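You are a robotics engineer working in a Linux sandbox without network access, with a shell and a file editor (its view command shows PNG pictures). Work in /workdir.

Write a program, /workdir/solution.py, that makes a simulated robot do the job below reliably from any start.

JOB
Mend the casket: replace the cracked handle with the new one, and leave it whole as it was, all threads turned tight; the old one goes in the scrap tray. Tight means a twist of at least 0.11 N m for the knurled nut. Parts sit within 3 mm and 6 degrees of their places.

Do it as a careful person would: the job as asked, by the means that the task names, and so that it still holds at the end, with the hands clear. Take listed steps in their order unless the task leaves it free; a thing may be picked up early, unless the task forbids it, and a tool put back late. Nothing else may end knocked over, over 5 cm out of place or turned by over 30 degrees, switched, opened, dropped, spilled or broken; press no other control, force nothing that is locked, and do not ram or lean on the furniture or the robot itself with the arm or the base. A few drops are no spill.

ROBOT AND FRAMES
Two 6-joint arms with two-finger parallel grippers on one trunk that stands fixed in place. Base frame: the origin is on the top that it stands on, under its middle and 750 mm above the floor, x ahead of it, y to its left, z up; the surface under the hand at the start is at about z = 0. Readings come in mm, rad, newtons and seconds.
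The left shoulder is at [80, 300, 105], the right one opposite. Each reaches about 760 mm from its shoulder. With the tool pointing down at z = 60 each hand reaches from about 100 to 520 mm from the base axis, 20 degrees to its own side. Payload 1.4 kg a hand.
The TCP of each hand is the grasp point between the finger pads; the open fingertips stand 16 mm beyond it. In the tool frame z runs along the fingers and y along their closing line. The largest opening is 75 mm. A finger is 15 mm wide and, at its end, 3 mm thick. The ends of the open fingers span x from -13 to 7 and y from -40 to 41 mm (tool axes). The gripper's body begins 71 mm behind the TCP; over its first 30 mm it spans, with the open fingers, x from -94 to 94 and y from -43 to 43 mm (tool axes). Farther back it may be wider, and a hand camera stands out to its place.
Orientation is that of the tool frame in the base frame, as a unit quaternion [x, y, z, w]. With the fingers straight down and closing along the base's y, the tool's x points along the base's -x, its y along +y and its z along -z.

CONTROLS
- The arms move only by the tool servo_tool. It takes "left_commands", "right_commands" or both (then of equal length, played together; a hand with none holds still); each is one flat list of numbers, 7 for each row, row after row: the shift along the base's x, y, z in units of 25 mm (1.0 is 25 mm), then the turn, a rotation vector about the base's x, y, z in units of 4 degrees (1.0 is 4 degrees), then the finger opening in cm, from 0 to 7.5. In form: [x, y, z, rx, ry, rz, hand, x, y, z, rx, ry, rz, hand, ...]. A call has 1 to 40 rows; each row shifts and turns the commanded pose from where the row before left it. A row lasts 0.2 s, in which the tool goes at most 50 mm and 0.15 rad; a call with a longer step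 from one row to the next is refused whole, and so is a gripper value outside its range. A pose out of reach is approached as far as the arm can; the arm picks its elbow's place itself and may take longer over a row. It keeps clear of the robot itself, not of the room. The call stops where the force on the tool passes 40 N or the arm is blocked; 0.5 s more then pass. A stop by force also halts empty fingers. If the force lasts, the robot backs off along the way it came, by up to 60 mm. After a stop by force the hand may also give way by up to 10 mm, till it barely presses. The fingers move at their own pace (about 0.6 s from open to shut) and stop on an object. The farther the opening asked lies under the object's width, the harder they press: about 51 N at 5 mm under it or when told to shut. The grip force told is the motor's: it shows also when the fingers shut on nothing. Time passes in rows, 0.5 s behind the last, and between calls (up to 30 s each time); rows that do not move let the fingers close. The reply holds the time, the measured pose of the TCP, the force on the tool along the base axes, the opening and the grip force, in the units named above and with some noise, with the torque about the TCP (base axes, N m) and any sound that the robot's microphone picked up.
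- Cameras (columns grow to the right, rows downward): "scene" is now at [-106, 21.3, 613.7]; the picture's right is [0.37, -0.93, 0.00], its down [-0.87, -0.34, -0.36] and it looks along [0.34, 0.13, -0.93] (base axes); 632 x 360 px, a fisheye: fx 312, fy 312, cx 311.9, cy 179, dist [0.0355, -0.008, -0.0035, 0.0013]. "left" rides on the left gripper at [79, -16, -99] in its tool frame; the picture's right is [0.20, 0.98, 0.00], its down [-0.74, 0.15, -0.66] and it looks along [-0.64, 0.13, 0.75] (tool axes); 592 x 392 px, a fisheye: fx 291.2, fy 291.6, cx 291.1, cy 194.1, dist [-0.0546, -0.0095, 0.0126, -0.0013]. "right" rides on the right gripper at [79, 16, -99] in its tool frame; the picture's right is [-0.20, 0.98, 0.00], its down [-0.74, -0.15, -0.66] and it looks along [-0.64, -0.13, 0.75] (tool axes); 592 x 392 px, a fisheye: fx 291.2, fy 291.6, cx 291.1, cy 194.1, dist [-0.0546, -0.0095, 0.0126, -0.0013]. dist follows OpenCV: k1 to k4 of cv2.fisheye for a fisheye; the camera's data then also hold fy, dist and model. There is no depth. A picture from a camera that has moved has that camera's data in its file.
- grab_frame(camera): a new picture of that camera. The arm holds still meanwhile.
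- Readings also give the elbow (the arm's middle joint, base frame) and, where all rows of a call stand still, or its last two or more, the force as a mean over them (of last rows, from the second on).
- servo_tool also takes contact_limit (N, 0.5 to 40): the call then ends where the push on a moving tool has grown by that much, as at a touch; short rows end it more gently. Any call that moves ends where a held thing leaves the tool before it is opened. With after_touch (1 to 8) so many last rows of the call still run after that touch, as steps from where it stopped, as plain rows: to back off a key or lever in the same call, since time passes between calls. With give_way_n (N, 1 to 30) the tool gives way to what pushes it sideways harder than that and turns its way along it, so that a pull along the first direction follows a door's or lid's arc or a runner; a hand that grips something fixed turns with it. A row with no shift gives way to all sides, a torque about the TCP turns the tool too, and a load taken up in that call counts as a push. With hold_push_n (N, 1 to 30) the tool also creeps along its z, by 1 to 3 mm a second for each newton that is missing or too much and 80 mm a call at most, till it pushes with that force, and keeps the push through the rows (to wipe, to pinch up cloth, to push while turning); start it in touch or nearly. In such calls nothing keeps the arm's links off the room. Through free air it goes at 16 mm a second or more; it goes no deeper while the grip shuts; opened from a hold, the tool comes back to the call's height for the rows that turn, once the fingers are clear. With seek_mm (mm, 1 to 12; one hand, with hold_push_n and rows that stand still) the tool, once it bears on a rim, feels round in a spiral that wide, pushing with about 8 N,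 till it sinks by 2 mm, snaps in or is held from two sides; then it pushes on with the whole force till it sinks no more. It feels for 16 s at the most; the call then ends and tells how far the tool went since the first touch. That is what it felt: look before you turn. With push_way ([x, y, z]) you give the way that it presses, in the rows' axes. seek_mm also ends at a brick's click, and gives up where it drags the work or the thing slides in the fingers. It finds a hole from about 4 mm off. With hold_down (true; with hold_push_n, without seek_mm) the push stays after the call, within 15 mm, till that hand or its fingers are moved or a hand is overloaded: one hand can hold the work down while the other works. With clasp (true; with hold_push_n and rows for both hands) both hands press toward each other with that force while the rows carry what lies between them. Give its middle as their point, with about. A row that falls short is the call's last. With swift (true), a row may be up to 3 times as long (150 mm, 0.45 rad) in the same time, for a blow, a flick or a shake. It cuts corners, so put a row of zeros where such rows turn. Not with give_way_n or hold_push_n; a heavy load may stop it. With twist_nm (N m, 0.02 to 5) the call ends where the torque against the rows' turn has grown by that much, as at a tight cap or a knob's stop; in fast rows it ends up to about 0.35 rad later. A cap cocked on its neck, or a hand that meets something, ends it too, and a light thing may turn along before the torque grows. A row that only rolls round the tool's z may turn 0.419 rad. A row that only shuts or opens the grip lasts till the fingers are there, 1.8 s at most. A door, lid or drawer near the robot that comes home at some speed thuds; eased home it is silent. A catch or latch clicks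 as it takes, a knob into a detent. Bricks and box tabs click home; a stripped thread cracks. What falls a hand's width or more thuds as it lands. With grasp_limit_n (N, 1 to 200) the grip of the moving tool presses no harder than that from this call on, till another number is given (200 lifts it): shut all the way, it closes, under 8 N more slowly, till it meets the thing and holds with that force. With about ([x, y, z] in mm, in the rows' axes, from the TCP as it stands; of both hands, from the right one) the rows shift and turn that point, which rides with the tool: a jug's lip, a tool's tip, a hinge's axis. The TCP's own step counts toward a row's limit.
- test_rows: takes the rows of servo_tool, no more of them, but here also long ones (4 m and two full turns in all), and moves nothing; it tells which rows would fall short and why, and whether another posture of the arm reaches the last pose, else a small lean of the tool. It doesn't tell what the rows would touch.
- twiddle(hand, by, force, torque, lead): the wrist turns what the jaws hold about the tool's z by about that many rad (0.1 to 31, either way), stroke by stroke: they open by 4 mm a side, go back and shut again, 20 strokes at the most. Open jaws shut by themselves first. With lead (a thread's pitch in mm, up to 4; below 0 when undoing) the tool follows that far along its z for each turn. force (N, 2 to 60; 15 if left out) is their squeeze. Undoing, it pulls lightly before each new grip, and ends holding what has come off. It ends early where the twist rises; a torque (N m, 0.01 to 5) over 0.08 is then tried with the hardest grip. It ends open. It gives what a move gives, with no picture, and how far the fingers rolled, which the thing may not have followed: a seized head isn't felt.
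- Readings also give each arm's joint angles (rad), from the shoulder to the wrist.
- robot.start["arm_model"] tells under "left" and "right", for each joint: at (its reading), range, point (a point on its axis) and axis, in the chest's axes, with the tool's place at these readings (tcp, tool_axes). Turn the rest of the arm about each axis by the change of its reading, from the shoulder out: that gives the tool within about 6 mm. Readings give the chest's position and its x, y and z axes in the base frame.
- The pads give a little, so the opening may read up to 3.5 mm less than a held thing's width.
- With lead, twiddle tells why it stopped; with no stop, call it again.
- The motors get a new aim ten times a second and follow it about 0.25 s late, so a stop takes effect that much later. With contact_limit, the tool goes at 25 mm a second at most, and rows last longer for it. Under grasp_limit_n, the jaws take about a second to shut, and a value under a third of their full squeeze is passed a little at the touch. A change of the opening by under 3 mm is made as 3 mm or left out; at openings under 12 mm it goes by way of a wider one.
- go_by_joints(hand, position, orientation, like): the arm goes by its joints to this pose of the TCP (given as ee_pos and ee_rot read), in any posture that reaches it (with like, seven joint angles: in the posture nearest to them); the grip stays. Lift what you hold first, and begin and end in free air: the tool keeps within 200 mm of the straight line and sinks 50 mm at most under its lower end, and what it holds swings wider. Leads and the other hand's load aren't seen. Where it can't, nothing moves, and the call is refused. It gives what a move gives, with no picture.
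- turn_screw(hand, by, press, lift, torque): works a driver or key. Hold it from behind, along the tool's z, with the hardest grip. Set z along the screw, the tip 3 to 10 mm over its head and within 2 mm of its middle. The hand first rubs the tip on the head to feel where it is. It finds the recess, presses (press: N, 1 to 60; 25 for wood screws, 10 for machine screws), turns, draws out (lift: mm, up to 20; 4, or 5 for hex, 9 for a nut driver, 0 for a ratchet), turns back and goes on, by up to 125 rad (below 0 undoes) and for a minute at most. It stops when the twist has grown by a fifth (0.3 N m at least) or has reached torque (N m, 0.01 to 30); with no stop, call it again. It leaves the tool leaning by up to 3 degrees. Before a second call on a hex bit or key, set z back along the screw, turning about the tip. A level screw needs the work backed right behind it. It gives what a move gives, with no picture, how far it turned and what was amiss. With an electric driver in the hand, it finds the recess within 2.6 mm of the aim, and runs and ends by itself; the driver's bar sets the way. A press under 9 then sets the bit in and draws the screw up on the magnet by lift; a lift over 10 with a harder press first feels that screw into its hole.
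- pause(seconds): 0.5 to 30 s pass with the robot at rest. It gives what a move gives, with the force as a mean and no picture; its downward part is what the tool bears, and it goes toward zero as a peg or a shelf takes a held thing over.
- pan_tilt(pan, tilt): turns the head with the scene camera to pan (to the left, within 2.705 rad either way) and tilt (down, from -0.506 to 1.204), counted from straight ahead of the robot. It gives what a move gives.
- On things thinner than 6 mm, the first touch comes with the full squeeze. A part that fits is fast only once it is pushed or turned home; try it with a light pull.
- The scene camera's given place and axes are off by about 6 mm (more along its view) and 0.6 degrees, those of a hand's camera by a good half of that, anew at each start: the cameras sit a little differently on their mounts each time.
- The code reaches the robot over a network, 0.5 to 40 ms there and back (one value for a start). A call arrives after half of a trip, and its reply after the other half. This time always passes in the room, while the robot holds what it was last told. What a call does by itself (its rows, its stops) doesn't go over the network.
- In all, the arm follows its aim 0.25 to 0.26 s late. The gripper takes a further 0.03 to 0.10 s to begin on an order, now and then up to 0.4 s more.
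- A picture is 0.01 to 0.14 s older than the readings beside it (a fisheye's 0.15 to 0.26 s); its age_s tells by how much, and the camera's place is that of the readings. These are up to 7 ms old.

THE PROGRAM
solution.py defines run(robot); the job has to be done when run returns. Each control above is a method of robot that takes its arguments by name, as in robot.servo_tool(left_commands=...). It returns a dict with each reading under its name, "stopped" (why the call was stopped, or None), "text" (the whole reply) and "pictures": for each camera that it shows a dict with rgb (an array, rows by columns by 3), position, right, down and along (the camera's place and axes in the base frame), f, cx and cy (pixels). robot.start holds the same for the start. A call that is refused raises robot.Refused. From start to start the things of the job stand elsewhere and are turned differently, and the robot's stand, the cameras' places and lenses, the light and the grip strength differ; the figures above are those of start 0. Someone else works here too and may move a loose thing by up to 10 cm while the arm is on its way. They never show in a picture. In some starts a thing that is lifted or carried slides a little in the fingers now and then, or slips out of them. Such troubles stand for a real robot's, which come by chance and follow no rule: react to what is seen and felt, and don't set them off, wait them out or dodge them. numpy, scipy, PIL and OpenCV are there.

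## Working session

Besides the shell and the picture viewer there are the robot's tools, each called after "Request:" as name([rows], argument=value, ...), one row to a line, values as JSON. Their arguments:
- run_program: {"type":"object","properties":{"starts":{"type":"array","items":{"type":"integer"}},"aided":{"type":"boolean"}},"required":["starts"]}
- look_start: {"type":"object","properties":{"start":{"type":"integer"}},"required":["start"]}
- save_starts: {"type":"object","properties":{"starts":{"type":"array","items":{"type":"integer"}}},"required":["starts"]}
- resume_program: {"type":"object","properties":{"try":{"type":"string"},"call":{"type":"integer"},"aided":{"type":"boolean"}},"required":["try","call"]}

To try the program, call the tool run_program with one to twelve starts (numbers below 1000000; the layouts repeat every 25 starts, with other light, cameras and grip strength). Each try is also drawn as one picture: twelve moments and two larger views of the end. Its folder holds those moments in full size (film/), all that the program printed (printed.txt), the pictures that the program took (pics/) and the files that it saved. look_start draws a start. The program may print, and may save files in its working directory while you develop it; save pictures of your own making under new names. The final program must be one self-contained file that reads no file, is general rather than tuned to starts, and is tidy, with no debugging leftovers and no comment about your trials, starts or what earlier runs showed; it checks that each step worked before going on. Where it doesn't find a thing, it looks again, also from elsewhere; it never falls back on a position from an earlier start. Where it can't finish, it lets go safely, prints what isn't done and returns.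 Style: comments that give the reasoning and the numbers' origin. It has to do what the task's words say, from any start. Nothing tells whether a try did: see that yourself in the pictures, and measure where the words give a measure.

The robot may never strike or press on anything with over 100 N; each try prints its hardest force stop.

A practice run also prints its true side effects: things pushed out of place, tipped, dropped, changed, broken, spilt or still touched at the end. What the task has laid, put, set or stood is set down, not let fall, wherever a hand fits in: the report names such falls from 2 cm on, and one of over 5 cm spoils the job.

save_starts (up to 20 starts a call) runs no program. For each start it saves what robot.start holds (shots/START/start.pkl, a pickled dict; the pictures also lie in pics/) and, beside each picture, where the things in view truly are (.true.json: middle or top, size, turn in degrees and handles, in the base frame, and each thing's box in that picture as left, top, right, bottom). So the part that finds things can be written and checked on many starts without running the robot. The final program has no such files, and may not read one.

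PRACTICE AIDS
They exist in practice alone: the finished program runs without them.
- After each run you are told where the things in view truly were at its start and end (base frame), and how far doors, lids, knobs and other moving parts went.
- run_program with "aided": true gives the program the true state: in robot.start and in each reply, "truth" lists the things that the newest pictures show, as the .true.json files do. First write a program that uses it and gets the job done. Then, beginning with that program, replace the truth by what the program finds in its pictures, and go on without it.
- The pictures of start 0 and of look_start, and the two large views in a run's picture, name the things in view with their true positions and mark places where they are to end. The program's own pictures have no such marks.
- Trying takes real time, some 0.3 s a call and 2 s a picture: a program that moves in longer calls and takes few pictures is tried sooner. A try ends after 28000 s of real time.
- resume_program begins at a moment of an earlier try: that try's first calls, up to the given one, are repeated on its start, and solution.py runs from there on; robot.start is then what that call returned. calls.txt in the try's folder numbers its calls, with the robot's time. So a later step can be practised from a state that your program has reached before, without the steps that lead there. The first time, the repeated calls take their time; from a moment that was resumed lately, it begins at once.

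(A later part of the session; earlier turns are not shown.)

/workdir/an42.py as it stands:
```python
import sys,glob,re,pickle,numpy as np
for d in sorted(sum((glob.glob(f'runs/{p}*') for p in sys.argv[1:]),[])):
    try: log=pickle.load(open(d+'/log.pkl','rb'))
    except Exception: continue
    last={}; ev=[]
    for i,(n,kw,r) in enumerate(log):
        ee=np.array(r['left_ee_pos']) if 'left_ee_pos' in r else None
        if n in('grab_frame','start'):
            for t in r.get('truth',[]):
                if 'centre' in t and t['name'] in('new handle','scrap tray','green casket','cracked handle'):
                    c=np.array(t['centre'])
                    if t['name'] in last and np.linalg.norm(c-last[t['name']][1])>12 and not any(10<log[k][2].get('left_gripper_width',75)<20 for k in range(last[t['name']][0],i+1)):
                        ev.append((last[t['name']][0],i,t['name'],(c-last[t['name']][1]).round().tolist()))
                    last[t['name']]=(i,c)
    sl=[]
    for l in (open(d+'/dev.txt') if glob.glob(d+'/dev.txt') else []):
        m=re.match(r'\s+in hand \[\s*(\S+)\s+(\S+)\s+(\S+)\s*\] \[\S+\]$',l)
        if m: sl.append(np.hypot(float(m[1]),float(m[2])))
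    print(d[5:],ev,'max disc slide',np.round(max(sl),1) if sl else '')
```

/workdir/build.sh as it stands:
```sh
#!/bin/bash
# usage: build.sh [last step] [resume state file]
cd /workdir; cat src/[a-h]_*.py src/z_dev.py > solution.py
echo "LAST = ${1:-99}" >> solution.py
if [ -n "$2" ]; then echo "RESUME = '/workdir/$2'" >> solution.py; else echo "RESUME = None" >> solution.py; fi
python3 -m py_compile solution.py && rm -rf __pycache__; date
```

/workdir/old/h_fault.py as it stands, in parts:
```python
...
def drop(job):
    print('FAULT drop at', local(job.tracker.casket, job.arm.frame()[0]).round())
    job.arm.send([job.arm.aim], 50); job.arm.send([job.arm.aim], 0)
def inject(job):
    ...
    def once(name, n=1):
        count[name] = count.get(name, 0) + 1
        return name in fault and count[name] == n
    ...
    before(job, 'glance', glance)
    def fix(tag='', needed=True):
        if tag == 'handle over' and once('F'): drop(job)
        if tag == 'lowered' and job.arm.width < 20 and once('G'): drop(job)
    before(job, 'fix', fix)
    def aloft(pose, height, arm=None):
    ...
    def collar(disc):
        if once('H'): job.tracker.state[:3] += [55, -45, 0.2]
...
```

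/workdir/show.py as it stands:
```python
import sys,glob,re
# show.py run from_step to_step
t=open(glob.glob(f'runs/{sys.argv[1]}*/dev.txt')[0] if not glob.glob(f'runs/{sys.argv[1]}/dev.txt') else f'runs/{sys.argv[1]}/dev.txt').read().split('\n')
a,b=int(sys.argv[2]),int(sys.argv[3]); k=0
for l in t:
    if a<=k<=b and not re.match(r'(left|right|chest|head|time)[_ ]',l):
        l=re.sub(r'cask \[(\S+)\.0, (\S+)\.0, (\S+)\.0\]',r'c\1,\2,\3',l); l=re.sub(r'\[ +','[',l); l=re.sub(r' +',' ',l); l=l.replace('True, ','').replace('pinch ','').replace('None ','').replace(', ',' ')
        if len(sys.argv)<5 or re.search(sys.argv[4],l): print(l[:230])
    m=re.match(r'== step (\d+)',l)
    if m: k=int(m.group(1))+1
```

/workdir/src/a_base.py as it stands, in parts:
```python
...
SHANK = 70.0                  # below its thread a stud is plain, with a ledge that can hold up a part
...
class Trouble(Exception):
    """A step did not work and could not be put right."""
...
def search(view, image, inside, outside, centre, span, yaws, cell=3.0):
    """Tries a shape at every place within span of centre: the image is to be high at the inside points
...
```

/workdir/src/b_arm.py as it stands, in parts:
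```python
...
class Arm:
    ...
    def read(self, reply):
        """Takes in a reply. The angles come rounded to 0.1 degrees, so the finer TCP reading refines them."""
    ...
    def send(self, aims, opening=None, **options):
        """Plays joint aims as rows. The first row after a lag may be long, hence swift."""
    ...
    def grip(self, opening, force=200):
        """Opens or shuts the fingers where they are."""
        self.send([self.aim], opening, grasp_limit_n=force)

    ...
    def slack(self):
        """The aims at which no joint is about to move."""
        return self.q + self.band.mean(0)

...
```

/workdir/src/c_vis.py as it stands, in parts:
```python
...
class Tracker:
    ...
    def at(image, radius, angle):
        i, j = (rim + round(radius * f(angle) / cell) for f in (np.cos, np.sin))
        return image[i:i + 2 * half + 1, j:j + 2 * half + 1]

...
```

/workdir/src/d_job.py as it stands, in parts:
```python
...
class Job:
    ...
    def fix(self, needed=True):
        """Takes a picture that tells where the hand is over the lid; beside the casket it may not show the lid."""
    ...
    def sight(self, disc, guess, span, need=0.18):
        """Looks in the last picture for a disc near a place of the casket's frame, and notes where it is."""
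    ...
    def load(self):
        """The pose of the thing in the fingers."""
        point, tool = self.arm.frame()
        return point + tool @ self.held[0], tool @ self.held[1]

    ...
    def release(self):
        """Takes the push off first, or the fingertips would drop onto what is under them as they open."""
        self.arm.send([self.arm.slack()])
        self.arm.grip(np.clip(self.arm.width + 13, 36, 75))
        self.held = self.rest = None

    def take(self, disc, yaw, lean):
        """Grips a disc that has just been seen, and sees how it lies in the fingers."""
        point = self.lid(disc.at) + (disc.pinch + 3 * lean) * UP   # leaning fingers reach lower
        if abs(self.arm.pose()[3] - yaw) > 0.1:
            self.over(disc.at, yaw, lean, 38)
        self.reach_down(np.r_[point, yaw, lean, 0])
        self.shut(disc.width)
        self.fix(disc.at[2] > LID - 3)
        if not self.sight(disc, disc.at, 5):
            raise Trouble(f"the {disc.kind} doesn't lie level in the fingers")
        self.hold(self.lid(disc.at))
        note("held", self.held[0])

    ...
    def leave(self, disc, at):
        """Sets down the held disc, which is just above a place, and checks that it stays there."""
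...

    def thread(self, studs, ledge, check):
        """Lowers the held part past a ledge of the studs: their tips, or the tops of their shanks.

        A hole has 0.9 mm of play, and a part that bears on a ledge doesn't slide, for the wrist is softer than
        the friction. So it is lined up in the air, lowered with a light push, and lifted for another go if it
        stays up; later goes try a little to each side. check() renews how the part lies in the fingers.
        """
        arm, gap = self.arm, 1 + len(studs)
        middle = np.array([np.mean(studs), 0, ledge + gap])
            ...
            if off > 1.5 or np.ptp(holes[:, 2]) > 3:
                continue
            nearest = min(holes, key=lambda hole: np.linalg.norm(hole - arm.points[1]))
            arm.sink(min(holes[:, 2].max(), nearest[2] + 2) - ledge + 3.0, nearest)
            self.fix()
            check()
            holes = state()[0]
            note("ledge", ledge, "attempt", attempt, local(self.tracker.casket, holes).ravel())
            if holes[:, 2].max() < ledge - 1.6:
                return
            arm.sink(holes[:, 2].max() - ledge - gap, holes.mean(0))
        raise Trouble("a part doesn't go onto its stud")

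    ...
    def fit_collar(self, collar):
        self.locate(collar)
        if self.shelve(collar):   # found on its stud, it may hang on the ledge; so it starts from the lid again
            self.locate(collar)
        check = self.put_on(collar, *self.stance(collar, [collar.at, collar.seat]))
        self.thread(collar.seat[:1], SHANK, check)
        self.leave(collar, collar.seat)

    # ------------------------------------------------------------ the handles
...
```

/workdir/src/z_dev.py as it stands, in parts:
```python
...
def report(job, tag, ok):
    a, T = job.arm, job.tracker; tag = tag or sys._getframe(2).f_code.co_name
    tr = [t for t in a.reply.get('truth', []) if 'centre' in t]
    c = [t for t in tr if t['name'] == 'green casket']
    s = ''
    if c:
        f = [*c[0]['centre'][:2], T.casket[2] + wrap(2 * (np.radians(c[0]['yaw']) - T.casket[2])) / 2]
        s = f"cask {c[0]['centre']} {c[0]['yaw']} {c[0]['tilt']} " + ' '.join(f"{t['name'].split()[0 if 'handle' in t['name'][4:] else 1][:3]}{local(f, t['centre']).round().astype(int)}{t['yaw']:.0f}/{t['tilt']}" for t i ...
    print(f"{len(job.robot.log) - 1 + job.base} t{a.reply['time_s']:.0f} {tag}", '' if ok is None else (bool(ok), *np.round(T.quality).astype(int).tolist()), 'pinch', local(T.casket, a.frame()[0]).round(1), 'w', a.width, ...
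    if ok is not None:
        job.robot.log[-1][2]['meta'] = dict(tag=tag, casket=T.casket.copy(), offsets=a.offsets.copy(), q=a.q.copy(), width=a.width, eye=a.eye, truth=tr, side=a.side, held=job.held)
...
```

```bash
cd /workdir; python3 - <<'E'
import glob,re,numpy as np,pickle
for run,step in (('024_start100',7),('024_start116',8),('021_start20',7),('021_start20',8)):
    L=open(f'runs/{run}/dev.txt').read(); m=re.search(rf'== step {step} done at call (\d+)',L)
    if not m: continue
    n=int(m[1]); log=pickle.load(open(f'runs/{run}/log.pkl','rb')); print(run)
    for i in range(n-12,n+3):
        k,kw,r=log[i]
        if 'left_ee_pos' in r:
            print('  ',i,k[:5],r['left_ee_pos'][2],r['left_gripper_width'],r['left_ft_force'][2],[(t['centre'][2],t['tilt']) for t in r.get('truth',[]) if t['name']=='handle collar' and 'centre' in t])
E
```

```text
024_start100
   418 servo 86.5 25.8 5.0 [(73.0, 8), (66.0, 0)]
   419 servo 86.4 25.8 5.5 [(73.0, 8), (66.0, 0)]
   420 servo 86.5 25.8 6.3 [(73.0, 8), (66.0, 0)]
   421 servo 86.4 25.8 7.2 [(73.0, 8), (66.0, 0)]
   422 pause 86.4 25.8 7.0 [(73.0, 8), (66.0, 0)]
   424 servo 86.8 25.8 4.7 [(73.0, 9), (66.0, 0)]
   425 servo 86.8 25.8 4.6 [(73.0, 9), (66.0, 0)]
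   426 servo 86.8 25.8 7.4 [(73.0, 9), (66.0, 0)]
   427 servo 86.7 25.8 6.5 [(73.0, 9), (66.0, 0)]
   428 servo 86.6 25.8 6.7 [(73.0, 9), (66.0, 0)]
   429 servo 86.4 25.8 7.3 [(73.0, 8), (66.0, 0)]
   430 servo 87.4 38.8 1.0 [(71.0, 0), (66.0, 0)]
   431 go_by 87.5 38.8 0.4 [(71.0, 0), (66.0, 0)]
   432 servo 124.9 38.8 -2.7 [(71.0, 0), (66.0, 0)]
024_start116
   411 go_by 91.3 25.6 -0.8 [(71.0, 0), (77.0, 0)]
   412 servo 91.5 25.6 -1.0 [(71.0, 0), (77.0, 0)]
   413 pause 91.5 25.6 -1.9 [(71.0, 0), (77.0, 0)]
   415 servo 85.9 25.6 -0.3 [(71.0, 0), (72.0, 1)]
   416 pause 85.8 25.6 -0.2 [(71.0, 0), (72.0, 1)]
   418 servo 85.4 25.6 2.2 [(71.0, 0), (72.0, 1)]
   419 servo 85.4 25.6 3.0 [(71.0, 0), (72.0, 1)]
   420 servo 84.9 25.6 2.1 [(71.0, 0), (72.0, 1)]
   421 servo 84.7 25.6 3.1 [(71.0, 0), (72.0, 1)]
   422 servo 84.5 25.6 5.0 [(71.0, 0), (72.0, 1)]
   423 servo 86.7 38.5 2.6 [(71.0, 0), (71.0, 0)]
   424 go_by 86.7 38.6 2.2 [(71.0, 0), (71.0, 0)]
   425 servo 124.3 38.6 -3.3 [(71.0, 0), (71.0, 0)]
021_start20
   358 pause 88.6 25.7 1.4 [(66.0, 0), (72.0, 1)]
   360 servo 93.0 25.7 -0.2 [(66.0, 0), (75.0, 0)]
   361 pause 93.4 25.7 0.8 [(66.0, 0), (76.0, 0)]
   363 servo 88.3 25.7 0.5 [(66.0, 0), (72.0, 1)]
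   364 pause 88.0 25.7 -0.6 [(66.0, 0), (72.0, 1)]
   366 servo 87.5 25.7 1.5 [(66.0, 0), (71.0, 1)]
   367 servo 87.2 25.7 3.3 [(66.0, 0), (71.0, 1)]
   368 servo 87.2 25.7 4.2 [(66.0, 0), (71.0, 1)]
   369 servo 87.1 25.7 2.5 [(66.0, 0), (71.0, 1)]
   370 servo 87.2 38.6 0.3 [(66.0, 0), (71.0, 0)]
   371 servo 128.2 38.6 -3.6 [(66.0, 0), (71.0, 0)]
   372 servo 129.5 38.6 1.7 [(66.0, 0), (71.0, 0)]
021_start20
   413 servo 91.9 25.0 -0.7 [(77.0, 0), (71.0, 0)]
   414 pause 91.9 25.0 -0.9 [(77.0, 0), (71.0, 0)]
   416 servo 86.3 25.0 0.7 [(71.0, 1), (71.0, 0)]
   417 pause 86.2 25.0 1.2 [(71.0, 1), (71.0, 0)]
   419 servo 86.0 25.0 2.9 [(71.0, 2), (71.0, 0)]
   420 servo 85.8 25.0 5.6 [(71.0, 2), (71.0, 0)]
   421 servo 85.8 25.0 5.5 [(71.0, 2), (71.0, 0)]
   422 servo 85.7 25.0 6.5 [(71.0, 2), (71.0, 0)]
   423 servo 85.7 25.0 6.6 [(71.0, 3), (71.0, 0)]
   424 servo 85.5 25.2 8.2 [(71.0, 2), (71.0, 0)]
   425 servo 84.1 37.9 0.4 [(71.0, 0), (71.0, 0)]
   426 servo 124.4 37.9 -3.0 [(71.0, 0), (71.0, 0)]
   427 servo 121.7 37.9 -1.7 [(71.0, 0), (71.0, 0)]
```

```bash
cd /workdir; for f in runs/030*; do python3 show.py ${f#runs/} 7 8 | grep -A2 ' leave ' | grep 'on stud' | tr -d '\n' ; echo -n " | ";  python3 show.py ${f#runs/} 9 10 | grep -A2 ' gauge ' | grep 'on stud' | awk '{printf "%s ", $5}';  echo -n " | "; python3 show.py ${f#runs/} 3 4 | grep 'on stud' | awk '{printf "%s ", $5}'; echo; done
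```

```text
 on stud [79.93 0.08 66.95] on stud [-80.16 0.1 66.04] | 74.91] 74.53]  | 66.91] 67.55] 66.72] 66.93] 
 on stud [79.61 0.16 65.98] on stud [-79.87 -0.11 66.06] | 74.57] 75.14]  | 66.92] 67.55] 68.13] 67.93] 
 on stud [79.68 0.44 66.71] on stud [-80.12 0.11 66.31] | 75.2 74.68]  | 68.27] 67.96] 66.61] 66.6 
 on stud [79.93 0.21 66.13] on stud [-80.55 0.22 67.1 ] | 75.27] 75.04]  | 67.98] 68.31] 66.47] 68.98] 
 on stud [80.09 -0.04 66.78] on stud [-79.97 -0.02 67.67] | 74.32] 74.92]  | 67.38] 67.52] 69.13] 68.21] 
 on stud [79.29 0.07 66.53] on stud [-80.1 0.05 67.11] | 74.55] 74.92]  | 66.89] 67.26] 67.23] 66.92] 
 on stud [80.34 -0.26 67.36] on stud [-79.46 -0.05 66.29] | 74.58] 74.3  | 66.94] 67.31] 67.04] 67.02] 
 on stud [80.32 -0.07 66.19] on stud [-79.65 -0.25 66.7 ] | 75.1 75.15]  | 67.03] 67.46] 68.19] 67.59] 
 on stud [80. 0.01 65.99] on stud [-79.08 0.17 67.2 ] | 74.76] 74.65]  | 67.87] 67.32] 67.11] 67.07] 
 on stud [80.02 0.08 66.57] on stud [-79.99 0.02 66.57] | 74.45] 74.46]  | 66.83] 66.68] 66.49] 66.68] 
 on stud [79.98 0.01 67.15] on stud [-79.77 -0.09 65.91] | 74.67] 74.52]  | 67.3 67.76] 66.48] 67.22] 
 on stud [79.45 0.04 67.6 ] on stud [-79.2 -0.32 66.75] | 74.74] 74.73]  | 66.95] 66.96] 67.01] 66.96] 
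```

```bash
cd /workdir; python3 - <<'E'
p='src/d_job.py'; s=open(p).read()
def rep(a,b,n=1):
    global s
    assert s.count(a)==n,(a,s.count(a)); s=s.replace(a,b)
rep('def thread(self, studs, ledge, check):','def thread(self, studs, ledge, check, past=1.6):')
rep('if holes[:, 2].max() < ledge - 1.6:','if holes[:, 2].max() < ledge - past:')
rep('''        self.thread(collar.seat[:1], SHANK, check)
        self.leave(collar, collar.seat)
''','''        self.thread(collar.seat[:1], SHANK, check, 0.9)   # once in its chamfer, it slides home when let go
        self.leave(collar, collar.seat)
        if collar.at[2] > collar.seat[2] + 1.4:
            raise Trouble("a collar hangs on its stud")
''')
rep('if not self.sight(disc, disc.at, 5):','if not self.sight(disc, disc.at, 8):')
rep('''        """Takes the push off first, or the fingertips would drop onto what is under them as they open."""
        self.arm.send([self.arm.slack()])
''','''        """Takes the push off first, or the fingertips would drop onto what is under them as they open."""
        self.arm.send([self.arm.slack()])
''')
open(p,'w').write(s)
p='src/b_arm.py'; s=open(p).read()
rep('''        """Opens or shuts the fingers where they are."""
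        self.send([self.aim], opening, grasp_limit_n=force)''','''        """Opens or shuts the fingers where they are; the jolt would set off a joint that is still being pushed."""
        self.send([self.slack()] * 2, opening, grasp_limit_n=force)''')
open(p,'w').write(s)
s=open('old/h_fault.py').read()
rep('''    def fix(tag='', needed=True):
        if tag == 'handle over' and once('F'): drop(job)
        if tag == 'lowered' and job.arm.width < 20 and once('G'): drop(job)
''','''    def fix(needed=True):
        tag = sys._getframe(2).f_code.co_name
        if tag == 'renew' and once('F'): drop(job)
        if tag == 'thread' and job.arm.width < 20 and once('G', 4): drop(job)
''')
open('old/h_fault.py','w').write(s)
p='src/z_dev.py'; s=open(p).read(); rep("tag = tag or sys._getframe(2).f_code.co_name","tag = tag or [n for n in (sys._getframe(k).f_code.co_name for k in (2, 3)) if n != 'h'][0]"); open(p,'w').write(s)
E
python3 an42.py 030 029; ./build.sh
```

```text
029_start125 [(224, 230, 'new handle', [7.0, 74.0, 0.0])] max disc slide 0.5
029_start126 [(301, 330, 'new handle', [40.0, -79.0, 0.0])] max disc slide 
029_start127 [] max disc slide 0.6
029_start128 [] max disc slide 0.3
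029_start129 [] max disc slide 
029_start130 [] max disc slide 0.6
029_start131 [(383, 387, 'green casket', [-23.0, -16.0, 0.0]), (383, 387, 'new handle', [-23.0, -15.0, 0.0]), (387, 392, 'new handle', [-48.0, -10.0, 2.0]), (409, 415, 'new handle', [52.0, 5.0, 25.0]), (655, 670, 'new handle', [-50.0, -1.0, -15.0]), (673, 690, 'new handle', [13.0, 18.0, 0.0])] max disc slide 1.6
029_start134 [(66, 71, 'green casket', [19.0, 15.0, 0.0]), (66, 71, 'cracked handle', [19.0, 16.0, 0.0]), (219, 223, 'new handle', [13.0, 10.0, 0.0]), (223, 228, 'new handle', [115.0, -64.0, 63.0]), (228, 246, 'new handle', [4.0, -5.0, -26.0])] max disc slide 
030_start151 [] max disc slide 0.5
030_start153 [] max disc slide 0.4
030_start154 [] max disc slide 0.6
030_start157 [] max disc slide 0.5
030_start159 [] max disc slide 0.6
030_start160 [] max disc slide 0.6
030_start161 [] max disc slide 0.5
030_start163 [] max disc slide 1.7
030_start166 [] max disc slide 0.3
030_start168 [] max disc slide 0.6
030_start171 [] max disc slide 0.6
030_start173 [] max disc slide 0.5
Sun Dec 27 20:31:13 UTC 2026
```

```bash
cd /workdir; sed -i "s/^FAULTS = .*/FAULTS = {0: 'M', 4: 'F', 6: 'JI', 1: 'K', 9: 'CG', 3: 'AB', 2: 'ED'}/" old/h_fault.py; cp old/h_fault.py src/; ./build.sh; rm src/h_fault.py
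```

```text
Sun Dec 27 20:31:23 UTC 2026
```

Request:
run_program(starts=[175,179,181,176,184,178,177], aided=true)

```text
start 175: the program ran to its end; ended at 932 s after 658 calls; force stops 0; side effects: none; picture: runs/031_start175/film.png
truly, at the start (base frame, mm): green casket middle [201.0, 122.0, 42.0], turned -92.0 degrees; new handle middle [387.0, 112.0, 18.0], turned 56.0 degrees; knurled nut middle [205.0, 202.0, 81.0], turned -92.0 degrees; knurled nut middle [199.0, 42.0, 81.0], turned -92.0 degrees; cracked handle middle [202.0, 122.0, 79.0], turned -92.0 degrees; scrap tray top [245.0, 367.0, 4.0], turned -90.0 degrees; red box bag middle [395.0, -380.0, 56.0], turned -90.0 degrees; corner guard middle [352.0, -188.0, 21.0], turned 180.0 degrees; leather rosette middle [417.0, -155.0, 27.0], turned -90.0 degrees; corner guard middle [292.0, -188.0, 21.0], turned 180.0 degrees; peg board middle [357.0, -155.0, 15.0], turned -90.0 degrees; scrap tray middle [245.0, 367.0, 13.0], turned -90.0 degrees; corner guard middle [352.0, -122.0, 21.0], turned 90.0 degrees; corner guard middle [292.0, -122.0, 21.0], turned 90.0 degrees; beeswax stick middle [370.0, 520.0, 28.0], turned -82.0 degrees; leaflet middle [639.0, -380.0, 133.0], turned -90.0 degrees
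truly, at the end (base frame, mm): green casket middle [202.0, 122.0, 42.0], turned -92.0 degrees; new handle middle [202.0, 121.0, 79.0], turned -92.0 degrees; handle collar middle [206.0, 201.0, 71.0], turned -89.0 degrees; handle collar middle [200.0, 42.0, 71.0], turned -94.0 degrees; knurled nut middle [207.0, 202.0, 81.0], turned -124.0 degrees; knurled nut middle [200.0, 42.0, 81.0], turned -127.0 degrees; cracked handle middle [240.0, 368.0, 22.0], turned 1.0 degrees; scrap tray top [245.0, 367.0, 4.0], turned -90.0 degrees; red box bag middle [395.0, -380.0, 56.0], turned -90.0 degrees; scrap tray middle [245.0, 367.0, 13.0], turned -90.0 degrees; black spindle nut middle [290.0, 510.0, 8.0], turned -90.0 degrees; beeswax stick middle [370.0, 520.0, 28.0], turned -82.0 degrees; felt buff middle [310.0, 590.0, 9.0], turned -90.0 degrees; corner guard middle [292.0, -188.0, 21.0], turned 180.0 degrees; orange guide nut middle [390.0, 595.0, 8.0], turned -90.0 degrees; corner guard middle [352.0, -188.0, 21.0], turned 180.0 degrees
FAULT 0 M
FAULT moved
== step 11 done at call 658
real 639 cpu 28 calls 659

start 179: the program ran to its end; ended at 753 s after 569 calls; force stops 0; side effects: none; picture: runs/031_start179/film.png
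truly, at the start (base frame, mm): green casket middle [328.0, 132.0, 42.0], turned -65.0 degrees; new handle middle [299.0, -71.0, 18.0], turned 13.0 degrees; handle collar middle [296.0, 205.0, 71.0], turned -65.0 degrees; handle collar middle [363.0, 60.0, 71.0], turned -65.0 degrees; knurled nut middle [296.0, 205.0, 81.0], turned -65.0 degrees; knurled nut middle [363.0, 60.0, 81.0], turned -65.0 degrees; cracked handle middle [329.0, 132.0, 79.0], turned -65.0 degrees; scrap tray top [245.0, 317.0, 4.0], turned -90.0 degrees; corner guard middle [352.0, -238.0, 21.0], turned 180.0 degrees; leather rosette middle [417.0, -205.0, 27.0], turned -90.0 degrees; peg board middle [357.0, -205.0, 15.0], turned -90.0 degrees; corner guard middle [292.0, -238.0, 21.0], turned 180.0 degrees; red box bag middle [395.0, -430.0, 56.0], turned -90.0 degrees; corner guard middle [352.0, -172.0, 21.0], turned 90.0 degrees; scrap tray middle [245.0, 317.0, 13.0], turned -90.0 degrees; corner guard middle [292.0, -172.0, 21.0], turned 90.0 degrees
truly, at the end (base frame, mm): green casket middle [326.0, 134.0, 42.0], turned -65.0 degrees; new handle middle [347.0, 144.0, 73.0], turned -65.0 degrees; handle collar middle [271.0, 164.0, 66.0], turned -65.0 degrees; handle collar middle [313.0, 73.0, 66.0], turned -65.0 degrees; knurled nut middle [342.0, 196.0, 69.0], turned -108.0 degrees; knurled nut middle [384.0, 106.0, 69.0], turned -81.0 degrees; cracked handle middle [246.0, 317.0, 22.0], turned -1.0 degrees; scrap tray top [245.0, 317.0, 4.0], turned -90.0 degrees; red box bag middle [395.0, -430.0, 56.0], turned -90.0 degrees; scrap tray middle [245.0, 317.0, 13.0], turned -90.0 degrees; corner guard middle [292.0, -238.0, 21.0], turned 180.0 degrees; corner guard middle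 [352.0, -238.0, 21.0], turned 180.0 degrees; leaflet middle [608.0, 130.0, 133.0], turned -95.0 degrees; beeswax stick middle [370.0, 470.0, 28.0], turned -82.0 degrees; peg board middle [357.0, -205.0, 15.0], turned -90.0 degrees; black spindle nut middle [290.0, 460.0, 8.0], turned -90.0 degrees
FAULT 4 F
FAULT drop at [-27.  -0. 117.]
Trouble: the fingers are 0 mm apart, not 17
Trouble: the new handle can't be made out
Trouble: the new handle keeps moving
Trouble: the new handle can't be made out
FAILED 6 fitting the new handle
FAILED 6 fitting the new handle
real 487 cpu 73 calls 570

start 181: the program ran to its end; ended at 1040 s after 767 calls; force stops 0; side effects: none; picture: runs/031_start181/film.png
truly, at the start (base frame, mm): green casket middle [331.0, 113.0, 42.0], turned -67.0 degrees; new handle middle [273.0, -92.0, 18.0], turned 14.0 degrees; handle collar middle [301.0, 188.0, 71.0], turned -67.0 degrees; handle collar middle [363.0, 40.0, 71.0], turned -67.0 degrees; knurled nut middle [301.0, 188.0, 81.0], turned -67.0 degrees; knurled nut middle [363.0, 40.0, 81.0], turned -67.0 degrees; cracked handle middle [332.0, 114.0, 79.0], turned -67.0 degrees; scrap tray top [245.0, 317.0, 4.0], turned -90.0 degrees; corner guard middle [352.0, -238.0, 21.0], turned 180.0 degrees; leather rosette middle [417.0, -205.0, 27.0], turned -90.0 degrees; peg board middle [357.0, -205.0, 15.0], turned -90.0 degrees; red box bag middle [395.0, -430.0, 56.0], turned -90.0 degrees; corner guard middle [292.0, -238.0, 21.0], turned 180.0 degrees; corner guard middle [352.0, -172.0, 21.0], turned 90.0 degrees; scrap tray middle [245.0, 317.0, 13.0], turned -90.0 degrees; corner guard middle [292.0, -172.0, 21.0], turned 90.0 degrees
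truly, at the end (base frame, mm): green casket middle [330.0, 113.0, 42.0], turned -67.0 degrees; new handle middle [331.0, 113.0, 79.0], turned 113.0 degrees; handle collar middle [363.0, 40.0, 71.0], turned -62.0 degrees; knurled nut middle [300.0, 187.0, 81.0], turned -119.0 degrees; knurled nut middle [363.0, 40.0, 81.0], turned -113.0 degrees; cracked handle middle [242.0, 318.0, 22.0], turned -1.0 degrees; scrap tray top [245.0, 317.0, 4.0], turned -90.0 degrees; red box bag middle [395.0, -430.0, 56.0], turned -90.0 degrees; black spindle nut middle [290.0, 460.0, 8.0], turned -90.0 degrees; beeswax stick middle [370.0, 470.0, 28.0], turned -82.0 degrees; brass spacer middle [215.0, 465.0, 6.0], turned -90.0 degrees; scrap tray middle [245.0, 317.0, 13.0], turned -90.0 degrees; felt buff middle [310.0, 540.0, 9.0], turned -90.0 degrees; corner guard middle [292.0, -238.0, 21.0], turned 180.0 degrees; corner guard middle [352.0, -238.0, 21.0], turned 180.0 degrees; orange guide nut middle [390.0, 545.0, 8.0], turned -90.0 degrees
FAULT 6 JI
FAULT moved
== step 11 done at call 767
real 700 cpu 32 calls 768

start 176: the program ran to its end; ended at 1301 s after 951 calls; force stops 0; side effects: none; picture: runs/031_start176/film.png
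truly, at the start (base frame, mm): green casket middle [379.0, 109.0, 42.0], turned -70.0 degrees; new handle middle [386.0, -76.0, 18.0], turned -173.0 degrees; handle collar middle [352.0, 184.0, 71.0], turned -70.0 degrees; handle collar middle [408.0, 34.0, 71.0], turned -70.0 degrees; knurled nut middle [352.0, 184.0, 81.0], turned -70.0 degrees; knurled nut middle [408.0, 34.0, 81.0], turned -70.0 degrees; cracked handle middle [380.0, 109.0, 79.0], turned -70.0 degrees; scrap tray top [245.0, 317.0, 4.0], turned -90.0 degrees; corner guard middle [352.0, -238.0, 21.0], turned 180.0 degrees; leather rosette middle [417.0, -205.0, 27.0], turned -90.0 degrees; peg board middle [357.0, -205.0, 15.0], turned -90.0 degrees; corner guard middle [292.0, -238.0, 21.0], turned 180.0 degrees; red box bag middle [395.0, -430.0, 56.0], turned -90.0 degrees; corner guard middle [352.0, -172.0, 21.0], turned 90.0 degrees; scrap tray middle [245.0, 317.0, 13.0], turned -90.0 degrees; corner guard middle [292.0, -172.0, 21.0], turned 90.0 degrees
truly, at the end (base frame, mm): green casket middle [376.0, 112.0, 42.0], turned -71.0 degrees; new handle middle [378.0, 112.0, 79.0], turned 109.0 degrees; handle collar middle [403.0, 37.0, 71.0], turned -71.0 degrees; knurled nut middle [352.0, 188.0, 81.0], turned -98.0 degrees; knurled nut middle [403.0, 36.0, 81.0], turned -107.0 degrees; cracked handle middle [242.0, 318.0, 22.0], turned 0.0 degrees; scrap tray top [245.0, 317.0, 4.0], turned -90.0 degrees; red box bag middle [395.0, -430.0, 56.0], turned -90.0 degrees; black spindle nut middle [290.0, 460.0, 8.0], turned -90.0 degrees; beeswax stick middle [370.0, 470.0, 28.0], turned -82.0 degrees; scrap tray middle [245.0, 317.0, 13.0], turned -90.0 degrees; felt buff middle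 [310.0, 540.0, 9.0], turned -90.0 degrees; corner guard middle [302.0, -266.0, 21.0], turned -176.0 degrees; corner guard middle [362.0, -262.0, 21.0], turned -176.0 degrees; orange guide nut middle [390.0, 545.0, 8.0], turned -90.0 degrees; peg board middle [364.0, -230.0, 15.0], turned -86.0 degrees
FAULT 1 K
FAULT moved
Trouble: the new handle has slid in the fingers
== step 11 done at call 951
real 861 cpu 47 calls 952

start 184: the program ran to its end; ended at 1190 s after 863 calls; force stops 0; side effects: none; picture: runs/031_start184/film.png
truly, at the start (base frame, mm): green casket middle [357.0, 20.0, 42.0], turned -91.0 degrees; new handle middle [169.0, 99.0, 18.0], turned 137.0 degrees; handle collar middle [360.0, 100.0, 71.0], turned -91.0 degrees; handle collar middle [357.0, -60.0, 71.0], turned -91.0 degrees; knurled nut middle [360.0, 100.0, 81.0], turned -91.0 degrees; knurled nut middle [357.0, -60.0, 81.0], turned -91.0 degrees; cracked handle middle [359.0, 20.0, 79.0], turned -91.0 degrees; scrap tray top [245.0, 317.0, 4.0], turned -90.0 degrees; corner guard middle [352.0, -238.0, 21.0], turned 180.0 degrees; leather rosette middle [417.0, -205.0, 27.0], turned -90.0 degrees; red box bag middle [395.0, -430.0, 56.0], turned -90.0 degrees; peg board middle [357.0, -205.0, 15.0], turned -90.0 degrees; corner guard middle [292.0, -238.0, 21.0], turned 180.0 degrees; corner guard middle [352.0, -172.0, 21.0], turned 90.0 degrees; scrap tray middle [245.0, 317.0, 13.0], turned -90.0 degrees; corner guard middle [292.0, -172.0, 21.0], turned 90.0 degrees
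truly, at the end (base frame, mm): green casket middle [352.0, 27.0, 42.0], turned -94.0 degrees; new handle middle [353.0, 26.0, 79.0], turned 86.0 degrees; handle collar middle [360.0, 106.0, 71.0], turned -93.0 degrees; handle collar middle [348.0, -53.0, 71.0], turned -95.0 degrees; knurled nut middle [360.0, 107.0, 81.0], turned -126.0 degrees; knurled nut middle [347.0, -53.0, 81.0], turned -173.0 degrees; cracked handle middle [244.0, 317.0, 22.0], turned -1.0 degrees; scrap tray top [245.0, 317.0, 4.0], turned -90.0 degrees; red box bag middle [395.0, -430.0, 56.0], turned -90.0 degrees; black spindle nut middle [290.0, 460.0, 8.0], turned -90.0 degrees; beeswax stick middle [370.0, 470.0, 28.0], turned -82.0 degrees; scrap tray middle [245.0, 317.0, 13.0], turned -90.0 degrees; felt buff middle [310.0, 540.0, 9.0], turned -90.0 degrees; corner guard middle [292.0, -238.0, 21.0], turned 180.0 degrees; orange guide nut middle [390.0, 545.0, 8.0], turned -90.0 degrees; corner guard middle [352.0, -238.0, 21.0], turned 180.0 degrees
FAULT 9 CG
FAULT drop at [  1.   0. 126.]
Trouble: the fingers are 0 mm apart, not 17
FAULT drop at [ 25.   0. 101.]
Trouble: the fingers are 0 mm apart, not 17
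== step 11 done at call 863
real 810 cpu 39 calls 864

start 178: the program ran to its end; ended at 1080 s after 758 calls; force stops 0; side effects: none; picture: runs/031_start178/film.png
truly, at the start (base frame, mm): green casket middle [164.0, 38.0, 42.0], turned -115.0 degrees; new handle middle [381.0, 48.0, 18.0], turned 144.0 degrees; handle collar middle [132.0, -35.0, 71.0], turned -115.0 degrees; knurled nut middle [199.0, 110.0, 81.0], turned -115.0 degrees; knurled nut middle [132.0, -35.0, 81.0], turned -115.0 degrees; cracked handle middle [166.0, 37.0, 79.0], turned -115.0 degrees; scrap tray top [245.0, 267.0, 4.0], turned -90.0 degrees; leather rosette middle [417.0, -255.0, 27.0], turned -90.0 degrees; corner guard middle [352.0, -288.0, 21.0], turned 180.0 degrees; peg board middle [357.0, -255.0, 15.0], turned -90.0 degrees; corner guard middle [352.0, -222.0, 21.0], turned 90.0 degrees; corner guard middle [292.0, -288.0, 21.0], turned 180.0 degrees; beeswax stick middle [370.0, 420.0, 28.0], turned -82.0 degrees; corner guard middle [292.0, -222.0, 21.0], turned 90.0 degrees; scrap tray middle [245.0, 267.0, 13.0], turned -90.0 degrees; black spindle nut middle [290.0, 410.0, 8.0], turned -90.0 degrees
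truly, at the end (base frame, mm): green casket middle [167.0, 35.0, 42.0], turned -114.0 degrees; new handle middle [168.0, 34.0, 79.0], turned 65.0 degrees; handle collar middle [201.0, 108.0, 71.0], turned -112.0 degrees; handle collar middle [135.0, -37.0, 71.0], turned -115.0 degrees; knurled nut middle [201.0, 108.0, 81.0], turned -139.0 degrees; knurled nut middle [135.0, -38.0, 81.0], turned -150.0 degrees; cracked handle middle [241.0, 269.0, 22.0], turned 0.0 degrees; scrap tray top [245.0, 267.0, 4.0], turned -90.0 degrees; beeswax stick middle [370.0, 420.0, 28.0], turned -82.0 degrees; black spindle nut middle [290.0, 410.0, 8.0], turned -90.0 degrees; red box bag middle [395.0, -480.0, 56.0], turned -90.0 degrees; felt buff middle [310.0, 490.0, 9.0], turned -90.0 degrees; brass spacer middle [215.0, 415.0, 6.0], turned -90.0 degrees; corner guard middle [292.0, -288.0, 21.0], turned 180.0 degrees; grooved burnisher middle [220.0, 495.0, 16.0], turned -90.0 degrees; corner guard middle [352.0, -288.0, 21.0], turned 180.0 degrees
FAULT 3 AB
FAULT drop at [52. 38. 98.]
Trouble: a part has slipped out of the fingers
Trouble: the left arm was stopped: stopped in row 18 (left hand): the held thing left the tool; the commanded
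FAULT drop at [80. -3. 97.]
Trouble: the fingers are 0 mm apart, not 25
== step 11 done at call 758
real 725 cpu 28 calls 759

start 177: the program ran to its end; ended at 370 s after 249 calls; force stops 0; side effects: none; picture: runs/031_start177/film.png
truly, at the start (base frame, mm): green casket middle [312.0, 130.0, 42.0], turned -62.0 degrees; new handle middle [289.0, -91.0, 18.0], turned 166.0 degrees; handle collar middle [277.0, 201.0, 71.0], turned -62.0 degrees; handle collar middle [351.0, 60.0, 71.0], turned -62.0 degrees; knurled nut middle [277.0, 201.0, 81.0], turned -62.0 degrees; knurled nut middle [351.0, 60.0, 81.0], turned -62.0 degrees; cracked handle middle [314.0, 131.0, 79.0], turned -62.0 degrees; scrap tray top [245.0, 317.0, 4.0], turned -90.0 degrees; corner guard middle [352.0, -238.0, 21.0], turned 180.0 degrees; leather rosette middle [417.0, -205.0, 27.0], turned -90.0 degrees; peg board middle [357.0, -205.0, 15.0], turned -90.0 degrees; corner guard middle [292.0, -238.0, 21.0], turned 180.0 degrees; red box bag middle [395.0, -430.0, 56.0], turned -90.0 degrees; corner guard middle [352.0, -172.0, 21.0], turned 90.0 degrees; scrap tray middle [245.0, 317.0, 13.0], turned -90.0 degrees; corner guard middle [292.0, -172.0, 21.0], turned 90.0 degrees
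truly, at the end (base frame, mm): green casket middle [310.0, 131.0, 42.0], turned -62.0 degrees; new handle middle [289.0, -91.0, 18.0], turned 166.0 degrees; handle collar middle [254.0, 159.0, 66.0], turned -61.0 degrees; handle collar middle [299.0, 70.0, 66.0], turned -61.0 degrees; knurled nut middle [320.0, 195.0, 69.0], turned -81.0 degrees; knurled nut middle [366.0, 106.0, 69.0], turned -92.0 degrees; cracked handle middle [245.0, 236.0, 55.0], turned -1.0 degrees; scrap tray top [245.0, 317.0, 4.0], turned -90.0 degrees; scrap tray middle [245.0, 317.0, 13.0], turned -90.0 degrees; red box bag middle [395.0, -430.0, 56.0], turned -90.0 degrees; corner guard middle [292.0, -238.0, 21.0], turned 180.0 degrees; corner guard middle [352.0, -238.0, 21.0], turned 180.0 degrees; brass spacer middle [215.0, 465.0, 6.0], turned -90.0 degrees; black spindle nut middle [290.0, 460.0, 8.0], turned -90.0 degrees; peg board middle [357.0, -205.0, 15.0], turned -90.0 degrees; steel collar middle [145.0, 490.0, 5.0], turned -90.0 degrees
FAULT 2 ED
FAULT drop at [-121.   -9.  132.]
Trouble: the fingers are 0 mm apart, not 17
Trouble: the cracked handle or the tray is out of reach
Trouble: the cracked handle or the tray is out of reach
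Trouble: the cracked handle or the tray is out of reach
FAILED 5 scrapping the cracked handle
FAILED 5 scrapping the cracked handle
real 256 cpu 17 calls 250
```

```bash
cd /workdir; python3 show.py 031_start178 1 1 | grep -v '^ sink\|touch\|nudge\|turned' | tail -22 | cut -c1-190; python3 - <<'E'
import pickle
log=pickle.load(open('/workdir/runs/031_start178/log.pkl','rb'))
for i,(n,kw,r) in enumerate(log):
    if r.get('stopped'): print(i,r['stopped']); k=i
for i in range(k-3,k+3):
    n,kw,r=log[i]; print(i,n,len(kw.get('left_commands',[]))//7,r.get('left_ee_pos'),r.get('left_gripper_width'),r.get('left_grip_force'),kw.get('grasp_limit_n'),[(t['centre'],t['tilt']) for t in r.get('truth',[]) if t['name']=='knurled nut' and 'centre' in t])
E
python3 - <<'E'
import cv2,numpy as np,glob
ims=[cv2.imread(sorted(glob.glob(f'/workdir/runs/031_start{k}/pics/*left.png'))[-1]) for k in (179,177)]
cv2.imwrite('/workdir/pics/m1.png',np.hstack(ims))
E
```

```text
16 t20 fix (654 12 6 4) [77.4 -0.6 112.7] w 38.0 F [1. -4.5 2. ] Mz -0.03 c164,38,42 -115.0 0 col[80 -1 71]-115/0 nut[80 -1 81]-115/0
 sight nut [80.02 0.27 75. ] [0.64]
 on stud [79.93 0.02 74.56]
19 t26 fix (598 6 2 3) [82. 1. 110.4] w 38.0 F [2.1 -4. 2. ] Mz 0.04 c164,38,42 -115.0 0 col[80 -1 71]-115/0 nut[80 -1 81]-115/0
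22 t29 fix (641 9 2 3) [80.4 0.6 83.5] w 38.0 F [1.8 0.4 0.9] Mz -0.03 c164,38,42 -115.0 0 col[80 -1 71]-115/0 nut[80 -1 81]-115/0
 sight nut [79.85 0.11 74.56] [0.72]
 on stud [80.01 0.01 74.81]
32 t59 fix (515 13 1 3) [80.4 -0.1 86.2] w 23.8 F [1.3 -3.5 0.8] Mz -0.07 c164,38,42 -115.0 0 col[80 -1 71]-115/0 nut[80 -1 84]-6/0
42 t92 fix (520 19 2 3) [79.3 0.2 86.5] w 23.8 F [0.4 -4.5 -0.7] Mz -0.06 c164,39,42 -115.0 0 col[80 -1 71]-115/0 nut[80 -1 86]97/0
50 t114 fix (615 2 2 3) [81. -0.9 87.6] w 23.8 F [0.2 0.7 0.1] Mz -0.06 c164,39,42 -114.0 0 col[80 -3 71]-115/0 nut[80 -3 87]145/0
53 t121 fix (519 18 1 3) [78.9 0.5 88.1] w 23.8 F [1.7 -4. 1.9] Mz -0.04 c164,39,42 -114.0 0 col[80 -3 71]-115/0 nut[81 -2 88]-9/1
56 t123 fix (499 10 1 3) [79.1 0.2 92.4] w 23.8 F [2.1 -3.1 0.3] Mz 0.02 c164,39,42 -114.0 0 col[80 -3 71]-114/0 nut[81 -2 92]-9/2
59 t126 fix (482 8 0 3) [78.7 -1.2 98.1] w 23.8 F [-0.4 0. -3.1] Mz 0.02 c164,39,42 -114.0 0 col[80 -3 71]-114/0 nut[80 -4 98]-9/2
FAULT drop at [52. 38. 98.]
64 t134 fix (565 1 3 3) [52.7 37.4 97.4] w 0.0 F [-0.6 3.6 -2. ] Mz 0.0 c164,39,42 -114.0 0 nut[53 33 69]-112/0
Trouble: a part has slipped out of the fingers
76 t145 fix (554 2 3 3) [49.4 38.7 108.5] w 38.9 F [1.6 0.8 1.7] Mz 0.01 c164,39,42 -114.0 0 nut[53 33 69]-112/0
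 sight nut [52.85 35.51 62. ] [0.66]
== step 1 done at call 76
127 stopped in row 18 (left hand): the held thing left the tool; the commanded pose is now the measured one
124 servo_tool 2 [124.9, -47.1, 117.3] 23.8 27.6 None [([156.0, 101.0, 69.0], 0), ([133.0, -33.0, 97.0], 1)]
125 pause 0 [124.8, -46.3, 117.5] 23.8 27.7 None [([156.0, 101.0, 69.0], 0), ([133.0, -33.0, 97.0], 1)]
126 grab_frame 0 None None None None [([156.0, 101.0, 69.0], 0), ([133.0, -33.0, 97.0], 1)]
127 servo_tool 18 [105.2, -3.6, 115.0] 0.0 6.2 None [([156.0, 101.0, 69.0], 0), ([111.0, 8.0, 69.0], 0)]
128 go_by_joints 0 [105.3, -3.6, 114.9] 0.0 6.6 None [([156.0, 101.0, 69.0], 0), ([111.0, 8.0, 69.0], 0)]
129 servo_tool 1 [105.3, -3.5, 115.0] 0.0 6.3 None [([156.0, 101.0, 69.0], 0), ([111.0, 8.0, 69.0], 0)]
```

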